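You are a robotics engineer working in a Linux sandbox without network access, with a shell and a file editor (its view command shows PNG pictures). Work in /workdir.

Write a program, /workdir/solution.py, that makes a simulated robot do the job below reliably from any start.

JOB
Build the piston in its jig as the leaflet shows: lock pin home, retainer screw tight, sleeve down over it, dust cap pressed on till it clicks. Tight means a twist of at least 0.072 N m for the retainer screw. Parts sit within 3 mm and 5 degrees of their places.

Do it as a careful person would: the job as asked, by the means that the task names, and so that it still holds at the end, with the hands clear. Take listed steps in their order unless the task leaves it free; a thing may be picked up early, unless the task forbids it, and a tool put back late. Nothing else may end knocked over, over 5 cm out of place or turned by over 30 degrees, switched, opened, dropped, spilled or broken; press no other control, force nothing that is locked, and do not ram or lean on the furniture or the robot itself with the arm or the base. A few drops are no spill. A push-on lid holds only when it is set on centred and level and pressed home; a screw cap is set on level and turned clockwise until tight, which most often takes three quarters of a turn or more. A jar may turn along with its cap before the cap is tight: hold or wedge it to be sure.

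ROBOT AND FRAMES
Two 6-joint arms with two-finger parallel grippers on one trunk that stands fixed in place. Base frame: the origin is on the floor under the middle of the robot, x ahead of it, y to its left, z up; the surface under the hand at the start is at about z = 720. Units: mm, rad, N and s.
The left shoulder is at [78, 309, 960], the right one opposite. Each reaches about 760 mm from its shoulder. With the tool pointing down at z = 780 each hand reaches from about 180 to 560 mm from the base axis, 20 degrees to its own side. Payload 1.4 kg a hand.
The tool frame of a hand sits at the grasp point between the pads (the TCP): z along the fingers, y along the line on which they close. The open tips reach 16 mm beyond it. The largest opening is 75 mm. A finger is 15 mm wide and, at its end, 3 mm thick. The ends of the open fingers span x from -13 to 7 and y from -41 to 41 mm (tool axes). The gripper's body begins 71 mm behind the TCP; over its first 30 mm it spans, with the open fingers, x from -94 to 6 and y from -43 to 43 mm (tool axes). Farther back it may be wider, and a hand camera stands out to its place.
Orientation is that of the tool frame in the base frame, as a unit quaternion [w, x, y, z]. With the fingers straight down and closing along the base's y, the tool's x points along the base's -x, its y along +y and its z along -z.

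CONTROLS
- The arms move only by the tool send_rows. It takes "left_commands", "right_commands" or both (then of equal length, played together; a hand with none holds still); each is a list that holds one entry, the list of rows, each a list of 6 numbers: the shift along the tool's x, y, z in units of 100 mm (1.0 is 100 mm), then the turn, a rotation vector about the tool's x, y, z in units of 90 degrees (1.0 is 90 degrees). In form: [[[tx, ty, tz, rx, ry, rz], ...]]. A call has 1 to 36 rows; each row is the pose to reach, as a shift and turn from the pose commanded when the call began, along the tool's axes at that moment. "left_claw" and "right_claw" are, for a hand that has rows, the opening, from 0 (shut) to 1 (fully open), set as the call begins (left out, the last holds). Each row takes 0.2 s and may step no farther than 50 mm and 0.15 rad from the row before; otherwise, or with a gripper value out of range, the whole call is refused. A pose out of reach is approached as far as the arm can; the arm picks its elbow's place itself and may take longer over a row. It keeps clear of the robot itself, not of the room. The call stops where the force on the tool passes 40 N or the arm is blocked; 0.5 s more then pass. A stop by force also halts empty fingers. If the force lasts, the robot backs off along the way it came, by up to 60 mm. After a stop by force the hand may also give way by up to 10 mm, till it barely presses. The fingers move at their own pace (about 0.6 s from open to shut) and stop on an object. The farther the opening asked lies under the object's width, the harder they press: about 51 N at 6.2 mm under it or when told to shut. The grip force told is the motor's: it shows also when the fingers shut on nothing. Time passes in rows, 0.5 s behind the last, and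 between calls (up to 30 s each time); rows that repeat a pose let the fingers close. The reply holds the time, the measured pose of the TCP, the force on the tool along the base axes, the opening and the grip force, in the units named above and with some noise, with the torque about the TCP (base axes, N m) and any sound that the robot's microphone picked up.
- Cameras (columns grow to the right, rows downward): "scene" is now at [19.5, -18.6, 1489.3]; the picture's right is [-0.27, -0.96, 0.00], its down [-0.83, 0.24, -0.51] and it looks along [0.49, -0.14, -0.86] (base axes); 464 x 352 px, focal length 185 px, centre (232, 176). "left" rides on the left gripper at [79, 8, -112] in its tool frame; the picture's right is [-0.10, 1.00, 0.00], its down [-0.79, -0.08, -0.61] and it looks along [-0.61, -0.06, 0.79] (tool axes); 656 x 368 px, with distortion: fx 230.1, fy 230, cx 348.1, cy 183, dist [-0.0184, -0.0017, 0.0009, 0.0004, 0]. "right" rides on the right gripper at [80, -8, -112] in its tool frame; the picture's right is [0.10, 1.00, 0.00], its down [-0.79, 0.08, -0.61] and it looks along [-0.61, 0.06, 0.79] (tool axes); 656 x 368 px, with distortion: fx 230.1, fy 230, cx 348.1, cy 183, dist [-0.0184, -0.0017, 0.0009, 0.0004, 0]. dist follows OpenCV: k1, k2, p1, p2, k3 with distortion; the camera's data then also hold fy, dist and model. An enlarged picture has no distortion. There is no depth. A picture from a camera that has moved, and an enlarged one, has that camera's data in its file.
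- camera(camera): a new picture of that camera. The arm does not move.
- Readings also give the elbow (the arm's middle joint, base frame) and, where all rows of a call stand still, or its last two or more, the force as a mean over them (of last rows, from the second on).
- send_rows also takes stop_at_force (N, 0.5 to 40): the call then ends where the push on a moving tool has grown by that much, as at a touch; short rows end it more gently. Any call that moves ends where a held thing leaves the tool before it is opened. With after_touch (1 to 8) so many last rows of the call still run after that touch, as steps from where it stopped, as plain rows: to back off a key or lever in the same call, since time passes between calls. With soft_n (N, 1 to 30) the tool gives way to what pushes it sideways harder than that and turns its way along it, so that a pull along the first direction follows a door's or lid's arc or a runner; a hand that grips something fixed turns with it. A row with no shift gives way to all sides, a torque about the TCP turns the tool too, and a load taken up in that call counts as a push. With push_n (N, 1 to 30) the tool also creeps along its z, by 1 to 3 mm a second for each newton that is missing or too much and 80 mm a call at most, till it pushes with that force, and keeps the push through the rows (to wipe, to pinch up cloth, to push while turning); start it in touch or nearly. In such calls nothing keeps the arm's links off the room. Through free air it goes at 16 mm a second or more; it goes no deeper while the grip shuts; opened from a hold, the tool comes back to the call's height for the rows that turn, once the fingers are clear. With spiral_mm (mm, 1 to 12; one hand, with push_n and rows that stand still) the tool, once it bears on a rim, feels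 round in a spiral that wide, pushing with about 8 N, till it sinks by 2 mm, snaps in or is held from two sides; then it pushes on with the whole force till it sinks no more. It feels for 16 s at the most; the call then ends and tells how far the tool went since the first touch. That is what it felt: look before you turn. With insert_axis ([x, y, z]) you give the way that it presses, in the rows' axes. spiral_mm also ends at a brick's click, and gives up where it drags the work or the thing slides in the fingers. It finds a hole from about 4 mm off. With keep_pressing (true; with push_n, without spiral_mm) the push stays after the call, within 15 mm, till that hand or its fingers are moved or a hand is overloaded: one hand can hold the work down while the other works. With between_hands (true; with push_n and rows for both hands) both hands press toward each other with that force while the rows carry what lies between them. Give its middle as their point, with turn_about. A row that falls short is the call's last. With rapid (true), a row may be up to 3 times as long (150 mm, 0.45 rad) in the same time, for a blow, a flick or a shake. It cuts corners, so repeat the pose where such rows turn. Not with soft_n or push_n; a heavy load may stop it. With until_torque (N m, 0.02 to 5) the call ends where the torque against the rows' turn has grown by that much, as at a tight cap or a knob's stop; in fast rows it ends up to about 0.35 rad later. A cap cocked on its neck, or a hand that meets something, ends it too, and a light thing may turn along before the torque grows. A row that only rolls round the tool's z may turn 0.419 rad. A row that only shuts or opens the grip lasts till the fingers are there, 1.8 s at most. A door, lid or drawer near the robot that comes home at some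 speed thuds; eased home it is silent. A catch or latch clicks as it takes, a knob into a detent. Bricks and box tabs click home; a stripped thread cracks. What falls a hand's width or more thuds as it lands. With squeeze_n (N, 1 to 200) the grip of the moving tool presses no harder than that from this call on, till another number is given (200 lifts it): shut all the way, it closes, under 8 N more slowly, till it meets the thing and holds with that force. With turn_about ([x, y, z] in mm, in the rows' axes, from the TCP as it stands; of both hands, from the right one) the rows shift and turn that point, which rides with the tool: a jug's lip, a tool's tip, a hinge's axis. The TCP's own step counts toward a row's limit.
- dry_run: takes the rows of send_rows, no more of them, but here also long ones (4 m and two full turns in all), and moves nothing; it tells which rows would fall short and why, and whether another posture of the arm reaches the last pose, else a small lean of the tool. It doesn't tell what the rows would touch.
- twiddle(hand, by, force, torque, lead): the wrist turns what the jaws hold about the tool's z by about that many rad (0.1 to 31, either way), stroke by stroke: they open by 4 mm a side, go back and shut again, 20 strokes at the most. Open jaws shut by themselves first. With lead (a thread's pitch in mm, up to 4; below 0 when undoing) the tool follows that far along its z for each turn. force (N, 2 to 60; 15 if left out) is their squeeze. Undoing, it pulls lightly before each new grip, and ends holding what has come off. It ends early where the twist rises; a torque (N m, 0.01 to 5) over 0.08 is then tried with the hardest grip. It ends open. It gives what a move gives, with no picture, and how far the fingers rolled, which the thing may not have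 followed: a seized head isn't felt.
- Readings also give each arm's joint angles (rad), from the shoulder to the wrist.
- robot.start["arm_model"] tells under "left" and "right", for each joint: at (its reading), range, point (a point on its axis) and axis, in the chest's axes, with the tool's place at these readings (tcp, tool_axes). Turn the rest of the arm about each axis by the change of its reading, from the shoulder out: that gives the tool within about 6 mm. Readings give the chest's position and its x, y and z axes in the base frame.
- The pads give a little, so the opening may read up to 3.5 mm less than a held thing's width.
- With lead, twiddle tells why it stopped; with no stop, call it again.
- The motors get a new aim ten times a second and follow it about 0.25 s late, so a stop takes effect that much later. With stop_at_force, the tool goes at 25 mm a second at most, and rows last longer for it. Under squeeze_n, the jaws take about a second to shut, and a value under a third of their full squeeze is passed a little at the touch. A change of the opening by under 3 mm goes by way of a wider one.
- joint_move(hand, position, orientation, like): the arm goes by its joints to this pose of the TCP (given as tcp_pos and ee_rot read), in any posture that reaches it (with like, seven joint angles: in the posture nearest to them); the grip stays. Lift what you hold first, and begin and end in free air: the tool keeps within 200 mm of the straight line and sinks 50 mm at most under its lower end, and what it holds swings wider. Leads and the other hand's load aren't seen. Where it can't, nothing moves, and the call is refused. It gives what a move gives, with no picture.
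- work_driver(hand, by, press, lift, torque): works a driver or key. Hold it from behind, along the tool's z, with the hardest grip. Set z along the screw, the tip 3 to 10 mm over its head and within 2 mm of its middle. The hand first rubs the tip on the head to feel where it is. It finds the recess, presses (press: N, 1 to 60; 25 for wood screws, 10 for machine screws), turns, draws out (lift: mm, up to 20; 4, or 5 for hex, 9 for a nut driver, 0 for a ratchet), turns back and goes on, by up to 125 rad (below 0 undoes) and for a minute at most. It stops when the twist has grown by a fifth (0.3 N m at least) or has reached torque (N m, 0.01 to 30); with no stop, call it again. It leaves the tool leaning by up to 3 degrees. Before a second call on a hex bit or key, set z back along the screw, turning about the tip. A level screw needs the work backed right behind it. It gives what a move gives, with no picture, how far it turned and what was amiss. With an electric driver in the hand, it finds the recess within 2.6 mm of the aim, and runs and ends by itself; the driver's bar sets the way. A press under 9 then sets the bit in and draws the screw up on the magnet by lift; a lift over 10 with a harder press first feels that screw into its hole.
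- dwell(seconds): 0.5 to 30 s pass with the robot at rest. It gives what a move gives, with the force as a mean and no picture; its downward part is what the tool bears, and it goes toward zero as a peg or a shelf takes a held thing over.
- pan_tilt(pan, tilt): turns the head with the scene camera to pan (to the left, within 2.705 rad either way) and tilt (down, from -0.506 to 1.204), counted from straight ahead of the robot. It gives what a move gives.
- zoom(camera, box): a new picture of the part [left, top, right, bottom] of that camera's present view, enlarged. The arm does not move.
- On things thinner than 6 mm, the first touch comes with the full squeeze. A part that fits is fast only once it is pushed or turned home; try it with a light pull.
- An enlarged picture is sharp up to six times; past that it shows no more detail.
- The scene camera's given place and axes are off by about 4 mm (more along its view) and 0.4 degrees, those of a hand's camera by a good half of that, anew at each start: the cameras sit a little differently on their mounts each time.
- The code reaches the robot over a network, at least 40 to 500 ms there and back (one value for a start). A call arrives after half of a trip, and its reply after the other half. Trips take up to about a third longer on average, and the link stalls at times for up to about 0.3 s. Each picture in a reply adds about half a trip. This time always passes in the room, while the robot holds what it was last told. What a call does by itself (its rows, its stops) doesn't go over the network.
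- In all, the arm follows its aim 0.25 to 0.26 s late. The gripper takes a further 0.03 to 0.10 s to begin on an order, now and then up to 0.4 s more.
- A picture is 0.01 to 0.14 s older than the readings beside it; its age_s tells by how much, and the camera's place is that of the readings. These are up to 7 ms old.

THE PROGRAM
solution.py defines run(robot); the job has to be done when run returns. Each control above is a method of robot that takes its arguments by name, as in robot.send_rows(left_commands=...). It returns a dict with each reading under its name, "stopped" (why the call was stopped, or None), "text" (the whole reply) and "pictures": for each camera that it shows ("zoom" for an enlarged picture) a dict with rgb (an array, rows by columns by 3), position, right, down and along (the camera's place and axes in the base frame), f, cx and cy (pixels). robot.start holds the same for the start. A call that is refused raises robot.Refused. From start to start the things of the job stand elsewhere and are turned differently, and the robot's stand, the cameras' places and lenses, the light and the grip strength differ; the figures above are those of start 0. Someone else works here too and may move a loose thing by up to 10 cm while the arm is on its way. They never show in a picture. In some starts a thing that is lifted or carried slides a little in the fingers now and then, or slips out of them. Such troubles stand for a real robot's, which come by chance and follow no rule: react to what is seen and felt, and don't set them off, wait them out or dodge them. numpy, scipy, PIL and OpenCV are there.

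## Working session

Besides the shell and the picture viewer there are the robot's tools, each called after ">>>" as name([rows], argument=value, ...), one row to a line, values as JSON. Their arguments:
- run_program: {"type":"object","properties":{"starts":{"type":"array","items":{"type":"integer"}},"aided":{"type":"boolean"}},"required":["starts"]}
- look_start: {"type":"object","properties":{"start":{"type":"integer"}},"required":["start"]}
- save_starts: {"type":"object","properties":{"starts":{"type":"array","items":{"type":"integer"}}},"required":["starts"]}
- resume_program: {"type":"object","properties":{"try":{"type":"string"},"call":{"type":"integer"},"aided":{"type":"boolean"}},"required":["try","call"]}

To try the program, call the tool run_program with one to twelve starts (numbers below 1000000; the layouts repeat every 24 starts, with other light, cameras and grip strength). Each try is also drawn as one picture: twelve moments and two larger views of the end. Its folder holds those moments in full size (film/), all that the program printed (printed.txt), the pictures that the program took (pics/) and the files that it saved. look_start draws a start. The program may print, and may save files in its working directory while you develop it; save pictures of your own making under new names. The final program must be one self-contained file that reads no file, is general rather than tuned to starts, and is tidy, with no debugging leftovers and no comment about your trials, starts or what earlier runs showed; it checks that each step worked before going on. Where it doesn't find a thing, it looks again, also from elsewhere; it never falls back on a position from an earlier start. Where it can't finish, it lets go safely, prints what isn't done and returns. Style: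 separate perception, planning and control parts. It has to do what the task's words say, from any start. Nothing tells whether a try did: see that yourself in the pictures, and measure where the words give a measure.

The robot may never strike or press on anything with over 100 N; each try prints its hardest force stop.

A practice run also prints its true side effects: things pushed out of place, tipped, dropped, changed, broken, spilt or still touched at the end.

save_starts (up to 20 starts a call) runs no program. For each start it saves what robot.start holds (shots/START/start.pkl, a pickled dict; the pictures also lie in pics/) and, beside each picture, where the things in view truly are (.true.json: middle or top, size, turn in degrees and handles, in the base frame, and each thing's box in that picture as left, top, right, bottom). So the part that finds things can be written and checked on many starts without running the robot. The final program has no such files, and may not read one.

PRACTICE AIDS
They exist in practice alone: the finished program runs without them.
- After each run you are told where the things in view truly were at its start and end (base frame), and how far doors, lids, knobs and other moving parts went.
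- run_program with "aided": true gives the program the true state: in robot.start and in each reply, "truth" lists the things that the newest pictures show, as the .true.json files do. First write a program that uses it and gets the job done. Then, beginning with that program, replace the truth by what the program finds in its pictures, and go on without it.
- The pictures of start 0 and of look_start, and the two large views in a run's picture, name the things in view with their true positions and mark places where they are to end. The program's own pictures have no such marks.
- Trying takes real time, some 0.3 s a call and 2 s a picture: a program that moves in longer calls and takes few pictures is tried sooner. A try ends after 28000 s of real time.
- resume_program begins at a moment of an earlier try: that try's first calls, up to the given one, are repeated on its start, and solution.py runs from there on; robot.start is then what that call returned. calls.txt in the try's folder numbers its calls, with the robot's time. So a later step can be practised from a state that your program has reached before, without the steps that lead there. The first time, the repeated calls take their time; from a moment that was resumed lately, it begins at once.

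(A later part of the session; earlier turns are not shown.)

```bash
cd /workdir; cat src/41_grasps.py src/50_arm.py
```

```text
def raised(T, height):
    """The tool's pose moved as straight up as it can be without a step toward either jaw."""
    jaws = T[..., :3, 1]
    return shift(height * unit(Z - jaws[..., 2:] * jaws)) @ T


class Move:
    """A hand's grasp on a part (the tool in the part's frame), and the pose in which it sets the part down."""

    def __init__(self, arm, hold, spare, grasp, goal, cost):
        self.arm, self.hold, self.grasp, self.goal, self.cost = arm, hold, grasp, goal, cost
        self.opening = min(OPEN, hold.width + spare)


class GraspPlanner:
    """Chooses hand and grasp so that a part can be both picked up and put where it has to go."""

    LIFT = 30.0

    def __init__(self, planner):
        self.planner, self.bench = planner, planner.bench

    @staticmethod
    def ease(arm, poses, level=6.0):
        """How awkward each of the tool's poses is for the arm; infinite out of reach or down on the table."""
        q = arm.kinematics.solve(poses)
        slack = arm.kinematics.slack(q)
        corners = np.array([[80, 0, -115, 1], [-90, 45, -75, 1], [-90, -45, -75, 1]])
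        cost = 0.25 / np.maximum(slack, 0.01) + 0.6 * q[..., 4] ** 2 + 0.1 * q[..., 5] ** 2
        cost += level * poses[..., 2, 1] ** 2 + 0.8 * (1 + poses[..., 2, 2])
        return np.where((slack > 0.08) & ((poses[..., 2, :] @ corners.T).min(-1) > TABLE + 8), cost, np.inf)

    @staticmethod
    def leverage(poses, seat):
        """How far the soft wrist stands beside the axis of a seat, in units of half the hand's length."""
        return norm(place(inv(seat) @ poses, [-44, 0, -240])[:, :2], axis=1) / 120

    def with_room(self, arm, cost, poses, opening, needed, but=()):
        """Adds to the costs what it takes to be in these poses with the jaws so far open."""
        cost, some = cost.copy(), np.isfinite(cost)
        if some.any():
            room = self.planner.clearance(arm, arm.model.solve(poses[some], 1), opening, np.zeros((0, 4)), but, True)
            cost[some] += np.where(room > needed, 2 / np.maximum(room - needed + 1, 1), np.inf)
        return cost

    def pick_costs(self, arm, hold, part, T, spare):
        poses, opening = T @ hold.grasps, min(OPEN, hold.width + spare)
        cost = self.ease(arm, poses)
        if part.name == "driver":
            cost[abs(hold.grasps[:, 0, 1]) > 0.01] = np.inf
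        cost = self.with_room(arm, cost, poses, opening, 0.3)
        cost = self.with_room(arm, cost, poses, hold.width, 0.3, [part.name])
        for lift in (0.3 * self.LIFT, self.LIFT):
            cost = self.with_room(arm, cost, raised(poses, lift), opening, 0.3)
        return cost

    def seat_costs(self, arm, hold, part, seat):
        if not hold.seats:
            return np.full(len(hold.grasps), np.inf)
        poses, above = (part.before(seat, distance) @ hold.grasps for distance in (part.short, part.entry + 14))
        cost = (self.ease(arm, poses) + self.ease(arm, above)) / 2
        cost += (0.1 + part.force / 16) * self.leverage(poses, seat) ** 2
        cost = self.with_room(arm, cost, poses, hold.width + 10, 2, [part.name])
        return self.with_room(arm, cost, above, hold.width, 6, [part.name])

    def costs(self, method, part, *arguments):
        return {(arm, hold): method(arm, hold, part, *arguments) for arm in self.planner.arms for hold in part.holds}

    @staticmethod
    def link(first, second, spare, goal):
        """The best move with the costs first at the one end and second at the other."""
        moves = []
        for arm, hold in first:
            total = first[arm, hold] + hold.least_alike(second[arm, hold])
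            a = total.argmin()
            b = np.where(hold.alike == hold.alike[a], second[arm, hold], np.inf).argmin()
            moves.append(Move(arm, hold, spare, hold.grasps[a], goal @ hold.grasps[b] @ inv(hold.grasps[a]), total[a]))
        return min(moves, key=lambda move: move.cost)

    def choose(self, part, seat):
        """The next move for a part, and whether that ends in its seat; if not, it lays the part out better."""
        seats = self.costs(self.seat_costs, part, seat)
        options = []
        for spare, penalty in ((18, 0), (11, 1.5), (7, 4)):
            picks = self.costs(self.pick_costs, part, self.bench.poses[part.name], spare)
            direct = self.link(picks, seats, spare, seat)
            options.append((direct.cost + penalty, direct, True))
            if min(option[0] for option in options) > 9 and part.name != "driver":
                options += [(move.cost + penalty, move, False) for move in self.lay_outs(part, spare, picks, seats)]
            cost, move, seated = min(options, key=lambda option: option[0])
            if cost < 11:
                break
        if not np.isfinite(cost):
            raise Trouble(f"no hand can get at the {part.name}")
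        return move, seated

    def choose_push(self, part, seat):
        """The hand, and the pose of its shut fingers on the part, that push it home with the least strain on the wrist."""
        moves, now = [], self.bench.poses[part.name]
        poses = seat @ part.push.grasps
        for arm in self.planner.arms:
            cost = self.ease(arm, poses, 1.0) + 2 * self.leverage(poses, seat) ** 2
            cost[cost > np.sort(cost)[150]] = np.inf
            cost = self.with_room(arm, cost, poses, 0, 6, [part.name])
            cost = self.with_room(arm, cost, part.before(now, 3) @ part.push.grasps, 0, 2)
            cost = self.with_room(arm, cost, part.before(now, 12) @ part.push.grasps, 0, 6)
            moves.append(Move(arm, part.push, 0, part.push.grasps[cost.argmin()], seat, cost.min()))
        move = min(moves, key=lambda move: move.cost)
        if not np.isfinite(move.cost):
            raise Trouble(f"no hand can push the {part.name}")
        return move

    def free_spots(self, part, count=6):
        """Spots on the table with room for a part and a hand, spread over the middle of the bench."""
        x, y = grid(np.arange(300, 540, 20.0), np.arange(-300, 301, 20.0))
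        spots = np.c_[x, y, np.full(len(x), TABLE + 10)]
        room = np.min([prism.distance(spots) for prism in self.bench.prisms([part.name])], 0) - KINDS[part.name].radius
        merit, chosen = np.where(room > 12, np.minimum(room, 60) - abs(y) / 15 - abs(x - 400) / 8, -np.inf), []
        while len(chosen) < count and np.isfinite(merit).any():
            chosen.append(spots[merit.argmax()])
            merit[norm(spots - chosen[-1], axis=1) < 75] = -np.inf
        return chosen

    def lay_outs(self, part, spare, picks, seats):
        """Moves to free spots, with the cost of going on from there to the seat added."""
        kind, kept = KINDS[part.name], self.bench.poses[part.name]
        picks = {key: cost for key, cost in picks.items() if np.isfinite(cost).any()}
        seats = {key: cost for key, cost in seats.items() if np.isfinite(cost).any()}
        poses = np.array([T for spot in self.free_spots(part) for rest in kind.stable
                          for T in kind.lying(rest, spot, np.arange(0, 360, 30 if abs(rest[2, 2]) < 0.99 else 360) * DEG)])
        if not (picks and seats and len(poses)):
            return []

        def estimate(costs):
            totals = []
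            for (arm, hold), cost in costs.items():
                cost = hold.least_alike(cost)
                some = np.isfinite(cost)
                totals.append((self.ease(arm, poses[:, None] @ hold.grasps[some]) + cost[some]).min(1))
            return np.min(totals, 0)

        moves = []
        for T in poses[np.argsort(estimate(picks) + np.minimum(estimate(seats), 30))[:12]]:
            self.bench.poses[part.name] = T
            move = self.link(picks, {key: self.pick_costs(*key, part, T, spare) for key in picks}, spare, T)
            if np.isfinite(move.cost):
                again = {key: self.pick_costs(*key, part, T, 18) for key in seats}
                move.cost += min(self.link(seats, again, spare, T).cost, 30)
                moves.append(move)
            if len(moves) == 3:
                break
        self.bench.poses[part.name] = kept
        return moves
# ======================================================================================================
# Control
# ======================================================================================================

OPEN = 75.0


def camera_pose(picture):
    axes = np.transpose([picture[key] for key in ("right", "down", "along")])
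    return frame(Rotation.from_matrix(axes).as_matrix(), picture["position"])


class Arm:
    """An arm and its gripper. It keeps track of what was commanded, and allows for the joints' friction and droop."""

    BAND = np.array([0.22, 1.3, 0.7, 0.75, 0.65, 0.7]) * DEG
    RUN_UP = np.array([0.55, 0.7, 0.7, 1.0, 1.0, 1.0]) * DEG
    JITTER = np.array([0.07, 0.13, 0.13, 0.17, 0.17, 0.08]) * DEG
    SHAKE = np.array([0, 0, 0, 1.6, 1.6, 2.0]) * DEG
    STIFFNESS = np.array([80, 80, 80, 5, 5, 5]) * 1e3

    def __init__(self, robot, side):
        start = robot.start
        self.robot, self.side = robot, side
        chest = frame(np.transpose(start["chest axes"]), start["chest position"])
        self.kinematics = Kinematics(start["arm_model"][side], chest)
        self.lens = {key: start["pictures"][side][key] for key in ("f", "cx", "cy")}
        self.lens["size"] = np.array(start["pictures"][side]["rgb"].shape[1::-1])
        self.droop, self.band, self.play = np.zeros(6), self.BAND.copy(), np.zeros(6)
        self.aim = None
        self.load, self.grip = None, None
        self.reserved = []
        self.given_mount = inv(self.read(start)) @ camera_pose(start["pictures"][side])
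        self.model = ArmModel(self.kinematics, self.given_mount)

    def read(self, reply):
        """Takes in the readings of a reply; gives the tool's pose as read."""
        w, *xyz = reply[self.side + "_ee_rot"]
        T = frame(Rotation.from_quat([*xyz, w]).as_matrix(), reply[self.side + "_tcp_pos"])
        self.q = self.kinematics.nearest(self.kinematics.from_readings(reply[self.side + "_joint angles"]), T)
        self.width = reply[self.side + "_gripper_width"]
        self.force = np.array(reply[self.side + "_force"])
        self.text = reply.get("text", "")
        return T

    def read_camera(self, picture):
        """The camera's place in a picture shows whether the arm has crept since the last readings."""
        self.q = self.kinematics.nearest(self.q, camera_pose(picture) @ inv(self.given_mount))

    @property
    def posture(self):
        """The joints' angles behind the play of their gears."""
        return self.q - self.play

    @property
    def tool(self):
        return self.model.tool(self.posture)

    @property
    def camera(self):
        return self.tool @ self.model.mount

    def reach_for(self, T):
        q = self.model.solve(T)
        if np.isnan(q).any():
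            raise Trouble(f"the {self.side} arm cannot reach that far")
        return q

    def jump(self, q):
        """Goes to a posture by the robot's own joint move, which also makes the command known again."""
        T = self.kinematics.pose(q + self.droop)
        x, y, z, w = Rotation.from_matrix(T[:3, :3]).as_quat()
        before = self.q
        self.read(self.robot.joint_move(hand=self.side, position=T[:3, 3].tolist(), orientation=[w, x, y, z],
                                        like=self.kinematics.to_readings(q + self.droop)))
        self.aim = q + self.droop
        self.play = np.clip(self.play + self.q - before, -self.model.SLACK, self.model.SLACK)

    def send(self, aims, opening=None, **options):
        """Commands the postures, one a row. Raises Trouble if the robot stops the call."""
        rows = [self.aim]
        for aim in aims:
            step = untwist(inv(self.kinematics.pose(rows[-1])) @ self.kinematics.pose(aim))
            rows += list(np.linspace(rows[-1], aim, int(max(norm(step[:3]) / 46, norm(step[3:]) / 0.135)) + 2)[1:])
        if opening is not None:
            options[self.side + "_claw"] = float(np.clip(opening / OPEN, 0, 1))
        for chunk in np.array_split(np.array(rows[1:]), (len(rows) + 34) // 36):
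            steps = untwist(inv(self.kinematics.pose(self.aim)) @ self.kinematics.pose(chunk))
            commands = [(steps / np.repeat([100, np.pi / 2], 3)).tolist()]
            reply = self.robot.send_rows(**{self.side + "_commands": commands}, **options)
            q = self.q
            for self.aim in chunk:
                moved = np.clip(q, self.aim - self.droop - self.band, self.aim - self.droop + self.band)
                q, self.play = moved, np.clip(self.play + moved - q, -self.model.SLACK, self.model.SLACK)
            self.read(reply)
            if reply["stopped"]:
                self.jump(self.q)
                raise Trouble(f"the {self.side} arm was stopped: {reply['stopped']}")

    def aim_for(self, q, ways):
        """The command under which joints that come along these ways end at q; a way of 0 leaves a joint stuck."""
        return q + self.droop + ways * (self.band + self.model.SLACK) + (ways == 0) * self.play

    def note_lag(self, goal, ways):
        """Learns droop and friction from where joints that came along these ways through free air have stopped."""
        lag = (goal - self.posture) * (ways != 0)
        lag *= np.where(abs(lag) > 2.5 * self.JITTER, 0.8, 0.45)
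        band = np.clip(self.band + 0.4 * ways * lag, 0.5 * self.BAND, 1.8 * self.BAND)
        self.droop, self.band = self.droop + lag - ways * (band - self.band), band
        strain = self.aim - self.q
        self.droop = np.clip(self.droop, strain - 1.5 * self.band, strain + 1.5 * self.band)

    def follow(self, postures, speed=200.0, free=True, **options):
        """Moves through the postures at about that speed (mm/s), easing in and out. free: it touches nothing."""
        path = np.vstack([self.posture, postures])
        legs = np.diff(path, axis=0)
        lengths = norm(legs * LEVERS, axis=1) + 1e-6
        along = np.r_[0, np.cumsum(lengths)]
        t = np.linspace(0, 1, int(along[-1] / (0.2 * speed) * 1.25) + 4)[1:]
        stations = along[-1] * (t - 0.1 * np.sin(2 * np.pi * t))
        leg = np.minimum(np.searchsorted(along, stations) - 1, len(legs) - 1)
        rows = path[leg] + legs[leg] * ((stations - along[leg]) / lengths[leg])[:, None]
        ways = np.sign(legs) * (abs(legs) * len(legs) > 0.6 * self.JITTER + 0.1 * DEG)
        self.send(self.aim_for(rows, ways[leg]), **options)
        if free:
            self.note_lag(path[-1], (abs(legs[-1]) * len(legs) > self.RUN_UP) * ways[-1])

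    def line(self, T, speed=60.0, free=True, **options):
        """Moves the tool straight to a pose."""
        start = self.tool
        poses = between(start, T, int(norm(T[:3, 3] - start[:3, 3]) / 15) + 1)[1:]
        self.follow(self.reach_for(poses), speed, free, **options)

    def nudge(self, steps, ways):
        """Sets single joints anew: each backs off and creeps along its way to its goal, while the others stick."""
        ways = ways * (steps != 0)
        goal = self.posture + steps
        back = ways * np.maximum(self.RUN_UP + 2 * self.model.SLACK, ways * steps)
        aims = [self.aim_for(goal - back, -ways)] * 2 + list(self.aim_for(np.linspace(goal - back, goal, 7), ways))
        self.send(aims)
        self.note_lag(goal, ways)

    def lead_joint(self, point, way):
        """The joint that alone carries a point of the tool most nearly along a way, and its turn for each mm of it."""
        J = self.kinematics.jacobian(self.posture, point)[:3]
        lead = np.argmax(abs(way @ unit(J.T).T) * (norm(J, axis=0) > 120) + [0, 0.05, 0, 0, 0, 0])
        return lead, 1 / (way @ J[:, lead])

    def miss(self, T, point, way, gap, tolerance):
        """How far the tool is from standing a gap before the pose T on the lead joint's arc, and each joint's effect.

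        Both count in units of the tolerance, which is a distance and an angle.
        """
        lead, rate = self.lead_joint(point, way)
        now = self.model.tool(self.posture + np.eye(6)[lead] * rate * gap)
        J = self.kinematics.jacobian(self.posture, point)
        miss = np.r_[place(T, point) - place(now, point), rotation_vector(T[:3, :3] @ now[:3, :3].T)]
        weights = np.diag(1 / np.repeat(tolerance, 3))
        weights[:3, :3] -= np.outer(unit(J[:3, lead]), unit(J[:3, lead])) * (1 / tolerance[0] - 0.3)
        return weights @ miss, weights @ J

    def line_up(self, T, point, way, gap, tolerance, content=1.0, tries=10):
        """Sets the tool so that one joint alone can carry it into the pose T. Gives whether it had to move."""
        for attempt in range(tries):
            miss, J = self.miss(T, point, way, gap, tolerance)
            if max(norm(miss[:3]), norm(miss[3:])) < (1 + 0.06 * attempt if attempt else content):
                return attempt > 0
            if norm(miss[:3]) * tolerance[0] > 5 or norm(miss[3:]) * tolerance[1] > 2 * DEG:
                lead, rate = self.lead_joint(point, way)
                self.line(self.model.tool(self.reach_for(T) - np.eye(6)[lead] * rate * gap))
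            else:
                along = way @ unit(self.kinematics.jacobian(self.posture, point)[:3].T).T
                self.nudge(best_steps(J, miss, self.JITTER), np.where(abs(along) > 0.25, np.sign(along), 1))
        return True

    def advance(self, T, point, way, beyond=0.0, free=False):
        """Turns the lead joint alone, until a point of the tool is as far along the way as T has it, or beyond."""
        lead, rate = self.lead_joint(point, way)
        steps = np.eye(6)[lead] * rate * (self.behind(T, point, way) + beyond)
        goal = self.posture + steps
        self.send(self.aim_for(np.linspace(self.posture, goal, 7), np.sign(steps)))
        if free:
            self.note_lag(goal, np.sign(steps))

    def lean(self, T, point, force, shake=False, rows=5):
        """Goes for the pose T and, where a point of the tool is held up, presses there with that force and no other."""
        goal = self.reach_for(T)
        strain = force @ self.kinematics.jacobian(self.posture, point)[:3] / self.STIFFNESS
        ways = np.clip((goal - self.posture + strain) / (0.25 * DEG), -1, 1)
        aim = self.aim_for(goal, ways) + strain
        phases = np.arange(8)[:, None] * np.pi / 2 + [0, 0, 0, 0, 1.6, 0.8]
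        self.send([*np.linspace(self.aim, aim, rows + 1)[1:], *(aim + self.SHAKE * np.sin(phases))[:8 * shake], aim])

    def feed(self, T, point, way, limit, stride=9.0, enough=1.0):
        """Works a point of the tool along a way to the pose T, pressing up to the limit where it sticks."""
        force, step = 0.0, stride
        for _ in range(40):
            left = self.behind(T, point, way)
            if left < enough:
                return True
            self.lean(shift(-way * max(left - step, -1)) @ T, point, force * way, force > 0)
            if left - self.behind(T, point, way) > 0.4 * min(step, left):
                force, step = 0.6 * force * (force > 2), stride
            elif force >= limit:
                break
            else:
                force, step = min(limit, 1.5 * force + 1), 2.0
        return False

    def behind(self, T, point, way):
        return way @ (place(T, point) - place(self.tool, point))

    def relax(self, **options):
        """Takes the strain out of the joints where they stand."""
        self.send(np.linspace(self.aim, self.q + self.droop, 4)[1:], **options)

    def set_jaws(self, opening, **options):
        self.send([self.q + self.droop] * 7, opening, **options)


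def best_steps(J, miss, jitter):
    """The turns of at most four joints that are expected to leave the least of a miss."""
    best, least = None, np.inf
    for count in (1, 2, 3, 4):
        for chosen in map(list, itertools.combinations(range(6), count)):
            steps = np.zeros(6)
            steps[chosen] = np.linalg.lstsq(J[:, chosen], miss, rcond=None)[0]
            left = np.sum((miss - J @ steps) ** 2) + np.sum((J * jitter)[:, chosen] ** 2)
            if left < least:
                best, least = steps, left
    return best
```

```bash
cd /workdir; cat src/60_job.py src/61_handling.py dev/harness.py dev/e2.py
```

```text
# ======================================================================================================
# The job
# ======================================================================================================

class Cell:
    """The robot at its bench: what it knows, and the moves that all steps share."""

    def __init__(self, robot):
        self.bench = Bench()
        self.arms = [Arm(robot, side) for side in ("left", "right")]
        self.eyes = Eyes(robot, self.bench, self.arms)
        self.planner = Planner(self.bench, self.arms)
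        self.grasps = GraspPlanner(self.planner)
        self.guesses = {}

    def parking(self, arm):
        return arm.kinematics.solve(shift([250, np.copysign(450, arm.kinematics.base[1]), 990]) @ DOWN)

    def go(self, arm, q, speed=220.0, **options):
        if norm((q - arm.posture) * LEVERS) > 3:
            arm.follow(self.planner.route(arm, q), speed, **options)

    def park(self, arm):
        if norm((self.parking(arm) - arm.posture) * LEVERS) > 40:
            self.go(arm, self.parking(arm), 260)

    def wake(self):
        for arm in self.arms:
            arm.jump(self.parking(arm))
            if arm.width < OPEN - 1:
                arm.set_jaws(OPEN)
            self.eyes.fit_mount(arm)
        self.eyes.face_bench()
        self.survey(KINDS)
        jig = self.bench.poses["jig"]
        self.bench.poses["jig"] = shift([*jig[:2, 3], TABLE]) @ spin(Z, bearing(jig[:3, 0]))
        for arm in self.arms:
            self.calibrate(arm)
            self.park(arm)

    def survey(self, names):
        """Looks for the things anew with the head's camera."""
        bench = self.bench
        view = self.eyes.overview(3)
        leaflet = find_leaflet(view)
        if leaflet:
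            bench.add("leaflet", *leaflet)
        for name in names:
            bench.poses.pop(name, None)
        for name in names:
            view.screens = self.eyes.screens()
            spare = [thing for thing in view.screens if thing[0] is not bench.shapes["board"] or name not in PEDESTALS]
            self.guesses[name] = [fit.pose for fit in find(view, KINDS[name], spare)]
            if self.guesses[name]:
                bench.poses[name] = self.guesses[name].pop(0)
        bench.turn_board()

    def calibrate(self, arm, count=8):
        """Shows the jig to a hand's camera from postures that differ as much as they can."""
        target = place(self.bench.poses["jig"], 45 * Z)
        sights = arm.model.sights
        for _ in range(2 * count):
            first = len(sights) < 2
            q, eyes = self.planner.viewpoints(arm, target, (250, 330) if first else (190, 280), 58 if first else 40, but=["jig"])
            way = unit(eyes - target)
            q = q[(way[:, 2] > 0.35) & (way[:, 2] < 0.9) & (way[:, 0] < 0.3)]
            apart = norm((q[:, None] - ([s[0] for s in sights] or [arm.posture])) * [1.5, 1, 1, 1, 1, 0.6], axis=2).min(1)
            order = np.argsort(-apart if sights else apart)
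            if not len(order):
                continue
            arm.follow(self.planner.route(arm, q[self.planner.random.choice(order[:4])], 55 if first else 30), 260)
            self.eyes.sight_jig(arm, (45, 28, 20, 14)[min(len(sights), 3)])
            if len(sights) == count:
                return
        raise Trouble(f"the {arm.side} camera does not make out the jig")
class Handling:
    """Picks parts up, lays them out and sets them into their seats."""

    SIGHT, GAP = 50.0, 4.0

    def __init__(self, cell):
        self.cell, self.bench, self.eyes, self.planner = cell, cell.bench, cell.eyes, cell.planner

    def seat_of(self, part):
        return self.bench.poses[part.on] @ part.seat

    def fetch(self, part):
        """Ends with the part in a hand that can seat it; gives that hand's move."""
        for _ in range(5):
            move, seats = self.approach(part)
            self.pick_up(move, part)
            if seats:
                return move
            self.lay_down(move, part)
        raise Trouble(f"the {part.name} does not come to lie so that it can be taken")

    def approach(self, part):
        """Chooses a grasp and looks at the part from above it, until the look bears the choice out."""
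        for _ in range(4):
            move, seats = self.cell.grasps.choose(part, self.seat_of(part))
            arm, believed = move.arm, self.bench.poses[part.name]
            self.cell.park(self.planner.other(arm))
            if arm.width < OPEN - 1:
                arm.set_jaws(OPEN)
            above = arm.model.solve(np.array([raised(believed @ move.grasp, h) for h in self.SIGHT + np.arange(0, 50, 15)]))
            self.cell.go(arm, above[np.minimum(self.planner.clearance(arm, above), 10).argmax()])
            if not self.eyes.examine(arm, part.name):
                self.cell.search(part.name)
                continue
            change = untwist(inv(believed @ move.grasp) @ self.bench.poses[part.name] @ move.grasp)
            if norm(change[:3]) < 12 and norm(change[3:]) < 6 * DEG:
                return move, seats
        raise Trouble(f"the {part.name} is not to be found")

    def pick_up(self, move, part):
        arm, name = move.arm, part.name
        T = self.bench.poses[name] @ move.grasp
        way, tips = unit(T[:3, 3] - raised(T, 1)[:3, 3]), 12 * Z
        arm.line(raised(T, GraspPlanner.LIFT), opening=move.opening)
        arm.line(raised(T, 8), 40)
        arm.line_up(T, tips, way, 8, (part.tolerance[0] + 0.5, 1.5 * DEG))
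        for _ in range(3):
            if arm.behind(T, tips, way) > 0.8:
                arm.advance(T, tips, way, free=True)
        grip = inv(arm.tool) @ self.bench.poses[name]
        arm.set_jaws(0, squeeze_n=part.squeeze)
        if not -4.5 < arm.width - move.hold.width < 2.5:
            self.let_go(arm, move.opening)
            raise Trouble(f"the fingers did not shut on the {name} as they should")
        arm.load, arm.grip = name, shift(-place(grip @ move.grasp, tips) * Y) @ grip
        del self.bench.poses[name]
        arm.line(shift(GraspPlanner.LIFT * Z) @ arm.tool, 40, False)
        self.eyes.check_grip(arm)

    def let_go(self, arm, opening):
        """Opens the fingers and draws them away from what they held."""
        if arm.load:
            self.bench.poses[arm.load] = arm.tool @ arm.grip
        arm.relax()
        arm.set_jaws(opening)
        arm.load = None
        arm.line(raised(arm.tool, GraspPlanner.LIFT + 10), 40, False)

    def lay_down(self, move, part):
        arm = move.arm
        self.cell.go(arm, arm.reach_for(shift(GraspPlanner.LIFT * Z) @ move.goal @ inv(arm.grip)), 150)
        self.eyes.check_grip(arm)
        arm.line(shift(-Z) @ move.goal @ inv(arm.grip), 30, False)
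        self.let_go(arm, move.opening)
        self.bench.poses[part.name] = move.goal

    def watch(self, arm, target, but):
        """Brings the other hand to where it sees the target; gives the hands that now watch."""
        other = self.planner.other(arm)
        q = self.planner.lookout(other, target, but)
        if q is None:
            return []
        self.cell.go(other, q)
        return [other]

    def insert(self, move, part):
        """Sets the part that a hand holds into its seat, up to where the fingers have to let go."""
        arm, local = move.arm, inv(self.bench.poses[part.on]) @ move.goal
        way = move.goal[:3, :3] @ part.inward

        def tool_at(distance):
            return part.before(self.bench.poses[part.on] @ local, distance) @ inv(arm.grip)

        def left():
            return arm.behind(tool_at(0), place(arm.grip, part.tip), way)

        self.cell.go(arm, arm.reach_for(tool_at(part.entry + 14)), 150)
        arm.reserved = [arm.reach_for(tool_at(part.short))]
        observers = self.watch(arm, place(part.before(move.goal, part.entry + 3), part.tip), [part.on])
        arm.reserved = []
        for attempt in range(6):
            for content in (1, 1.3, 1.6, 2):
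                self.eyes.measure(arm, observers, part)
                tip = place(arm.grip, part.tip)
                if not arm.line_up(tool_at(part.entry - 0.7), tip, way, self.GAP, part.tolerance, content):
                    break
            arm.advance(tool_at(max(part.entry - 4, part.short)), tip, way, 1.5)
            if left() > part.entry - 2:
                arm.advance(tool_at(max(part.entry - 4, part.short)), tip, way, 4)
            if left() < max(part.entry - 2, part.short + 1.5):
                arm.feed(tool_at(part.short), tip, way, part.force)
                arm.relax()
                self.eyes.measure(arm, observers, part)
                if left() < part.short + 3:
                    return observers
            arm.feed(tool_at(part.entry + self.GAP), tip, -way, part.force)
        raise Trouble(f"the {part.name} does not go in")

    def push(self, part, seat, limit):
        """Pushes a part home with shut fingers. Gives the hands that see it."""
        now = self.bench.poses[part.name]
        seat = now @ shift(part.inward * (part.inward @ place(inv(now), seat[:3, 3])))
        move = self.cell.grasps.choose_push(part, seat)
        arm, way, tips = move.arm, seat[:3, :3] @ part.inward, place(inv(move.grasp), part.shown)
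        self.cell.park(self.planner.other(arm))
        arm.set_jaws(0, squeeze_n=25)
        self.cell.go(arm, arm.reach_for(part.before(now, 12) @ move.grasp), 150)
        arm.line_up(now @ move.grasp, tips, way, 8, (1.2, 2 * DEG))
        arm.feed(part.before(seat, -3) @ move.grasp, tips, way, limit, 6.0)
        arm.relax()
        arm.line(part.before(seat, 25) @ move.grasp, 40, False)
        return [arm, *self.watch(arm, place(seat, part.shown / 2), [part.name])]
# ---- dev harness ----
import pickle,os,time,traceback
from PIL import Image
np.set_printoptions(precision=2,suppress=True,linewidth=170)
class Proxy:
    def __init__(s,robot): s.r=robot; s.start=robot.start; s.n=0; s.Refused=robot.Refused; s.truth={}; s.clock=0
    def __getattr__(s,k):
        if k.startswith('__'): raise AttributeError(k)
        def f(**a):
            out=getattr(s.r,k)(**a); s.n+=1; s.clock=out.get('clock',s.clock); s.last=out
            for t in out.get('truth') or []: s.truth[t['name']]=t
            for line in out.get('text','').splitlines():
                if any(w in line.lower() for w in ('sound','heard','click','thud','crack','short','whir','motor')): print('   [reply %d]'%s.n,line[:200])
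            return out
        return f
def plain(o,memo):
    if isinstance(o,Proxy): return ('proxy',)
    for n,k in KINDS.items():
        if o is k.shape: return ('shape',n)
    if isinstance(o,dict): return ('dict',{k:plain(v,memo) for k,v in o.items()})
    if isinstance(o,(list,tuple)): return ('list' if isinstance(o,list) else 'tuple',[plain(v,memo) for v in o])
    if type(o).__name__ in globals() and hasattr(o,'__dict__') and type(o).__name__!='Rotation':
        if id(o) in memo: return ('ref',id(o))
        memo[id(o)]=1; return ('obj',type(o).__name__,id(o),plain(vars(o),memo))
    return ('raw',o)
def unplain(p,memo,proxy):
    k=p[0]
    if k=='proxy': return proxy
    if k=='shape': return KINDS[p[1]].shape
    if k=='dict': return {a:unplain(b,memo,proxy) for a,b in p[1].items()}
    if k in('list','tuple'): return (list if k=='list' else tuple)(unplain(v,memo,proxy) for v in p[1])
    if k=='ref': return memo[p[1]]
    if k=='obj':
        o=memo[p[2]]=object.__new__(globals()[p[1]]); vars(o).update(unplain(p[3],memo,proxy)); return o
    return p[1]
def save(label,job):
    pickle.dump((PX.n,plain(job,{})),open('ck_%s.pkl'%label,'wb')); print('== checkpoint',label,'call',PX.n,'t %.0f cpu %.0f'%(PX.clock,time.process_time()))
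def restore(path):
    PX.n,p=pickle.load(open(path,'rb')); return unplain(p,{},PX)
def proxy(robot):
    global PX; PX=Proxy(robot); return PX
NV=[0]
def keep(view,things,label):
    NV[0]+=1; os.makedirs('v',exist_ok=True)
    pickle.dump(dict(rgb=view.rgb,f=view.focal,c=view.centre+.5,pose=view.pose,screens=plain(view.screens,{}),things=plain(list(things),{})),open('v/%03d_c%d_%s.pkl'%(NV[0],PX.n,label),'wb'))
_Fit=Fit.__init__
def wrap_method(cls,name,after):
    f=getattr(cls,name)
    def g(*a,**k):
        r=f(*a,**k); after(r,*a,**k); return r
    setattr(cls,name,g)
def sd(info):
    return np.sqrt(np.diag(np.linalg.inv(info+1e-6*np.eye(6))))*np.repeat([1,1/DEG],3)
def show(T): return untwist(T)*np.repeat([1,1/DEG],3)
def log(*a): print('[%d %.0fs]'%(PX.n,PX.clock),*a,flush=True)
def before_method(cls,name,before):
    f=getattr(cls,name)
    def g(*a,**k):
        before(*a,**k); return f(*a,**k)
    setattr(cls,name,g)
LOOKS=[]
def instrument(views=True):
    wrap_method(Eyes,'look',lambda v,e,arm,*a: LOOKS.append((v,arm.side)))
    def flush(e,names,label,last=4):
        if views:
            for v,side in LOOKS[-last:]:
                th=[(e.bench.shapes[n],e.bench.poses[n]) for n in names if n in e.bench.poses]+[(e.bench.shapes[a.load],a.tool@a.grip) for a in e.arms if a.load]
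                keep(v,th,label+'_'+side[0])
        LOOKS.clear()
    globals()['flush']=flush
    f0=Eyes.examine; s0=settle_on; SC=[]
    def so(*a,**k):
        r=s0(*a,**k); SC.append(round(r.score,2) if r else None); return r
    globals()['settle_on']=so
    def examine(e,arm,name,*a):
        T=e.bench.poses[name]; t=arm.tool; SC.clear(); r=f0(e,arm,name,*a); U=e.bench.poses[name]
        log('examine',name,arm.side,r,'moved',place(U,KINDS[name].middle)-place(T,KINDS[name].middle),'turn',rotation_vector(U[:3,:3]@T[:3,:3].T)/DEG,'dz %.1f'%(arm.tool-t)[2,3],'scores',np.array(SC))
        LOOKS[-1][0].pose=arm.camera; flush(e,[name],'ex_'+name,1); return r
    Eyes.examine=examine
    def ins(r,e,arms,part,seat):
        log('inspect',part.name,None if r is None else r*np.repeat([1,1/DEG],3),'edges',np.array([Fit.judge(v,KINDS[part.name].shape,e.bench.poses[part.name])[0] for v,_ in LOOKS[-3::2]])); flush(e,['jig',part.name],'done_'+part.name)
    wrap_method(Eyes,'inspect',ins)
    wrap_method(GraspPlanner,'choose_push',lambda m,g,part,seat: log('push',m.arm.side,'cost %.1f'%m.cost,'z',(seat@m.grasp)[:3,2],'y',(seat@m.grasp)[:3,1],'lever',g.leverage((seat@m.grasp)[None],seat)))
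    def fl(fit,e,arm,views,*a):
        log('  load',arm.load,len(views),'edges',np.array([Fit.judge(v,e.bench.shapes[arm.load],fit.pose)[0] for v in views]),'change',show(fit.pose@inv(arm.tool@arm.grip))[3:],place(fit.pose,PARTS[arm.load].tip)-place(arm.tool@arm.grip,PARTS[arm.load].tip),'w %.1f'%arm.width)
    wrap_method(Eyes,'fit_load',fl)
    wrap_method(Eyes,'fit_seated',lambda fit,e,name,views,*a,**k: log('  seated',name,'edges',np.array([Fit.judge(v,e.bench.shapes[name],fit.pose)[0] for v in views]),'at',place(inv(e.bench.poses['jig']),fit.pose[:3,3]),'axis',(fit.pose[:3,2]@e.bench.poses['jig'][:3,:3])/DEG))
    wrap_method(Eyes,'register',lambda fit,e,arm,v: log('  reg',arm.side,'%.2f'%fit.edges,show(inv(e.bench.poses['jig'])@fit.pose)))
    wrap_method(Eyes,'check_grip',lambda r,e,arm: flush(e,[],'grip_'+arm.load,1))
    def me(r,e,arm,obs,part):
        flush(e,['jig',part.on],'me_'+part.name); T=inv(e.bench.poses[part.on]@part.seat)@arm.tool@arm.grip
        log('measure',part.name,'tip',place(T,part.tip)-part.tip,'axis',T[:2,2]/DEG,'spin %.1f'%(bearing(T[:3,0])/DEG))
    wrap_method(Eyes,'measure',me)
    wrap_method(Arm,'line_up',lambda r,arm,T,p,way,gap,tol,*a: log('line_up',r,'lead',arm.lead_joint(p,way)[0],'miss',arm.miss(T,p,way,gap,tol)[0]))
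    wrap_method(Arm,'advance',lambda r,arm,T,p,way,*a,**k: log('advance',a,'off',place(arm.tool,p)-place(T,p),'rot',rotation_vector(arm.tool[:3,:3]@T[:3,:3].T)/DEG))
    wrap_method(Arm,'line',lambda r,arm,T,*a,**k: log('line',arm.side[0],'off',(arm.tool-T)[:3,3],'rot',rotation_vector(arm.tool[:3,:3]@T[:3,:3].T)/DEG))
    wrap_method(Arm,'set_jaws',lambda r,arm,o,**k: log('jaws',arm.side[0],o,'->',arm.width))
    def ch(r,g,part,seat):
        m=r[0]; d=lambda T:'tilt %d slope %d'%(np.arccos(-T[2,2])/DEG*np.sign(-T[2,0]),abs(np.arcsin(T[2,1]))/DEG)
        log('choose',part.name,m.arm.side,'hold',part.holds.index(m.hold),'seat' if r[1] else 'LAY','cost %.1f'%m.cost,'spare %d'%(m.opening-m.hold.width),d(g.bench.poses[part.name]@m.grasp),'|',d(m.goal@m.grasp))
    wrap_method(GraspPlanner,'choose',ch)
    wrap_method(Arm,'lean',lambda r,arm,T,p,F,*a,**k: log('  lean F %.1f'%norm(F),'off',place(arm.tool,p)-place(T,p),'rot',rotation_vector(arm.tool[:3,:3]@T[:3,:3].T)/DEG,'read',arm.force))
    wrap_method(Arm,'feed',lambda r,arm,T,p,way,*a,**k: log('feed',r,'left %.1f'%arm.behind(T,p,way)))
    def nl(arm,goal,ways):
        import sys
        with open('lag.txt','a') as f: f.write(' '.join([arm.side,sys._getframe(2).f_code.co_name]+['%.5f'%x for x in np.r_[arm.q,arm.aim,ways,goal-arm.posture,arm.droop,arm.band]])+'\n')
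    before_method(Arm,'note_lag',nl)
def restore_up(px,path):
    c=restore(path)
    for a in c.arms:
        if not hasattr(a,'band'): a.band=a.BAND.copy()
    return c
def build(c,h,n):
    p=PARTS[n]; m=h.fetch(p); save('has_'+n,c); obs=h.insert(m,p); save('in_'+n,c)
    if n=='screw': return
    h.let_go(m.arm,m.hold.width+10); arms=[m.arm]+obs
    c.eyes.inspect(arms,p,m.goal)
    if p.push: save('set_'+n,c); arms=h.push(p,m.goal,15); c.eyes.inspect(arms,p,m.goal)
    save(n,c)
def run(robot):
    c=Cell(proxy(robot)); instrument(); c.wake(); save('woken',c); h=Handling(c)
    for n in ('rod','pin','seal','retainer','screw'): build(c,h,n)
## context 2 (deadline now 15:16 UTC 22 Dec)
src/*.py = final-form pieces; `python3 build.py [dev script]` joins them into solution.py (and dev/lib.py). Closed-form IK in src/22_kinematics.py.
ILC test (runs 013/014): approach of 20 mm in 8 rows with all joints moving >=0.8 deg repeats to ~0.5 mm/axis (0.1-0.2 deg per joint); twist/reversal do not help -> tap, check depth, retry.
```

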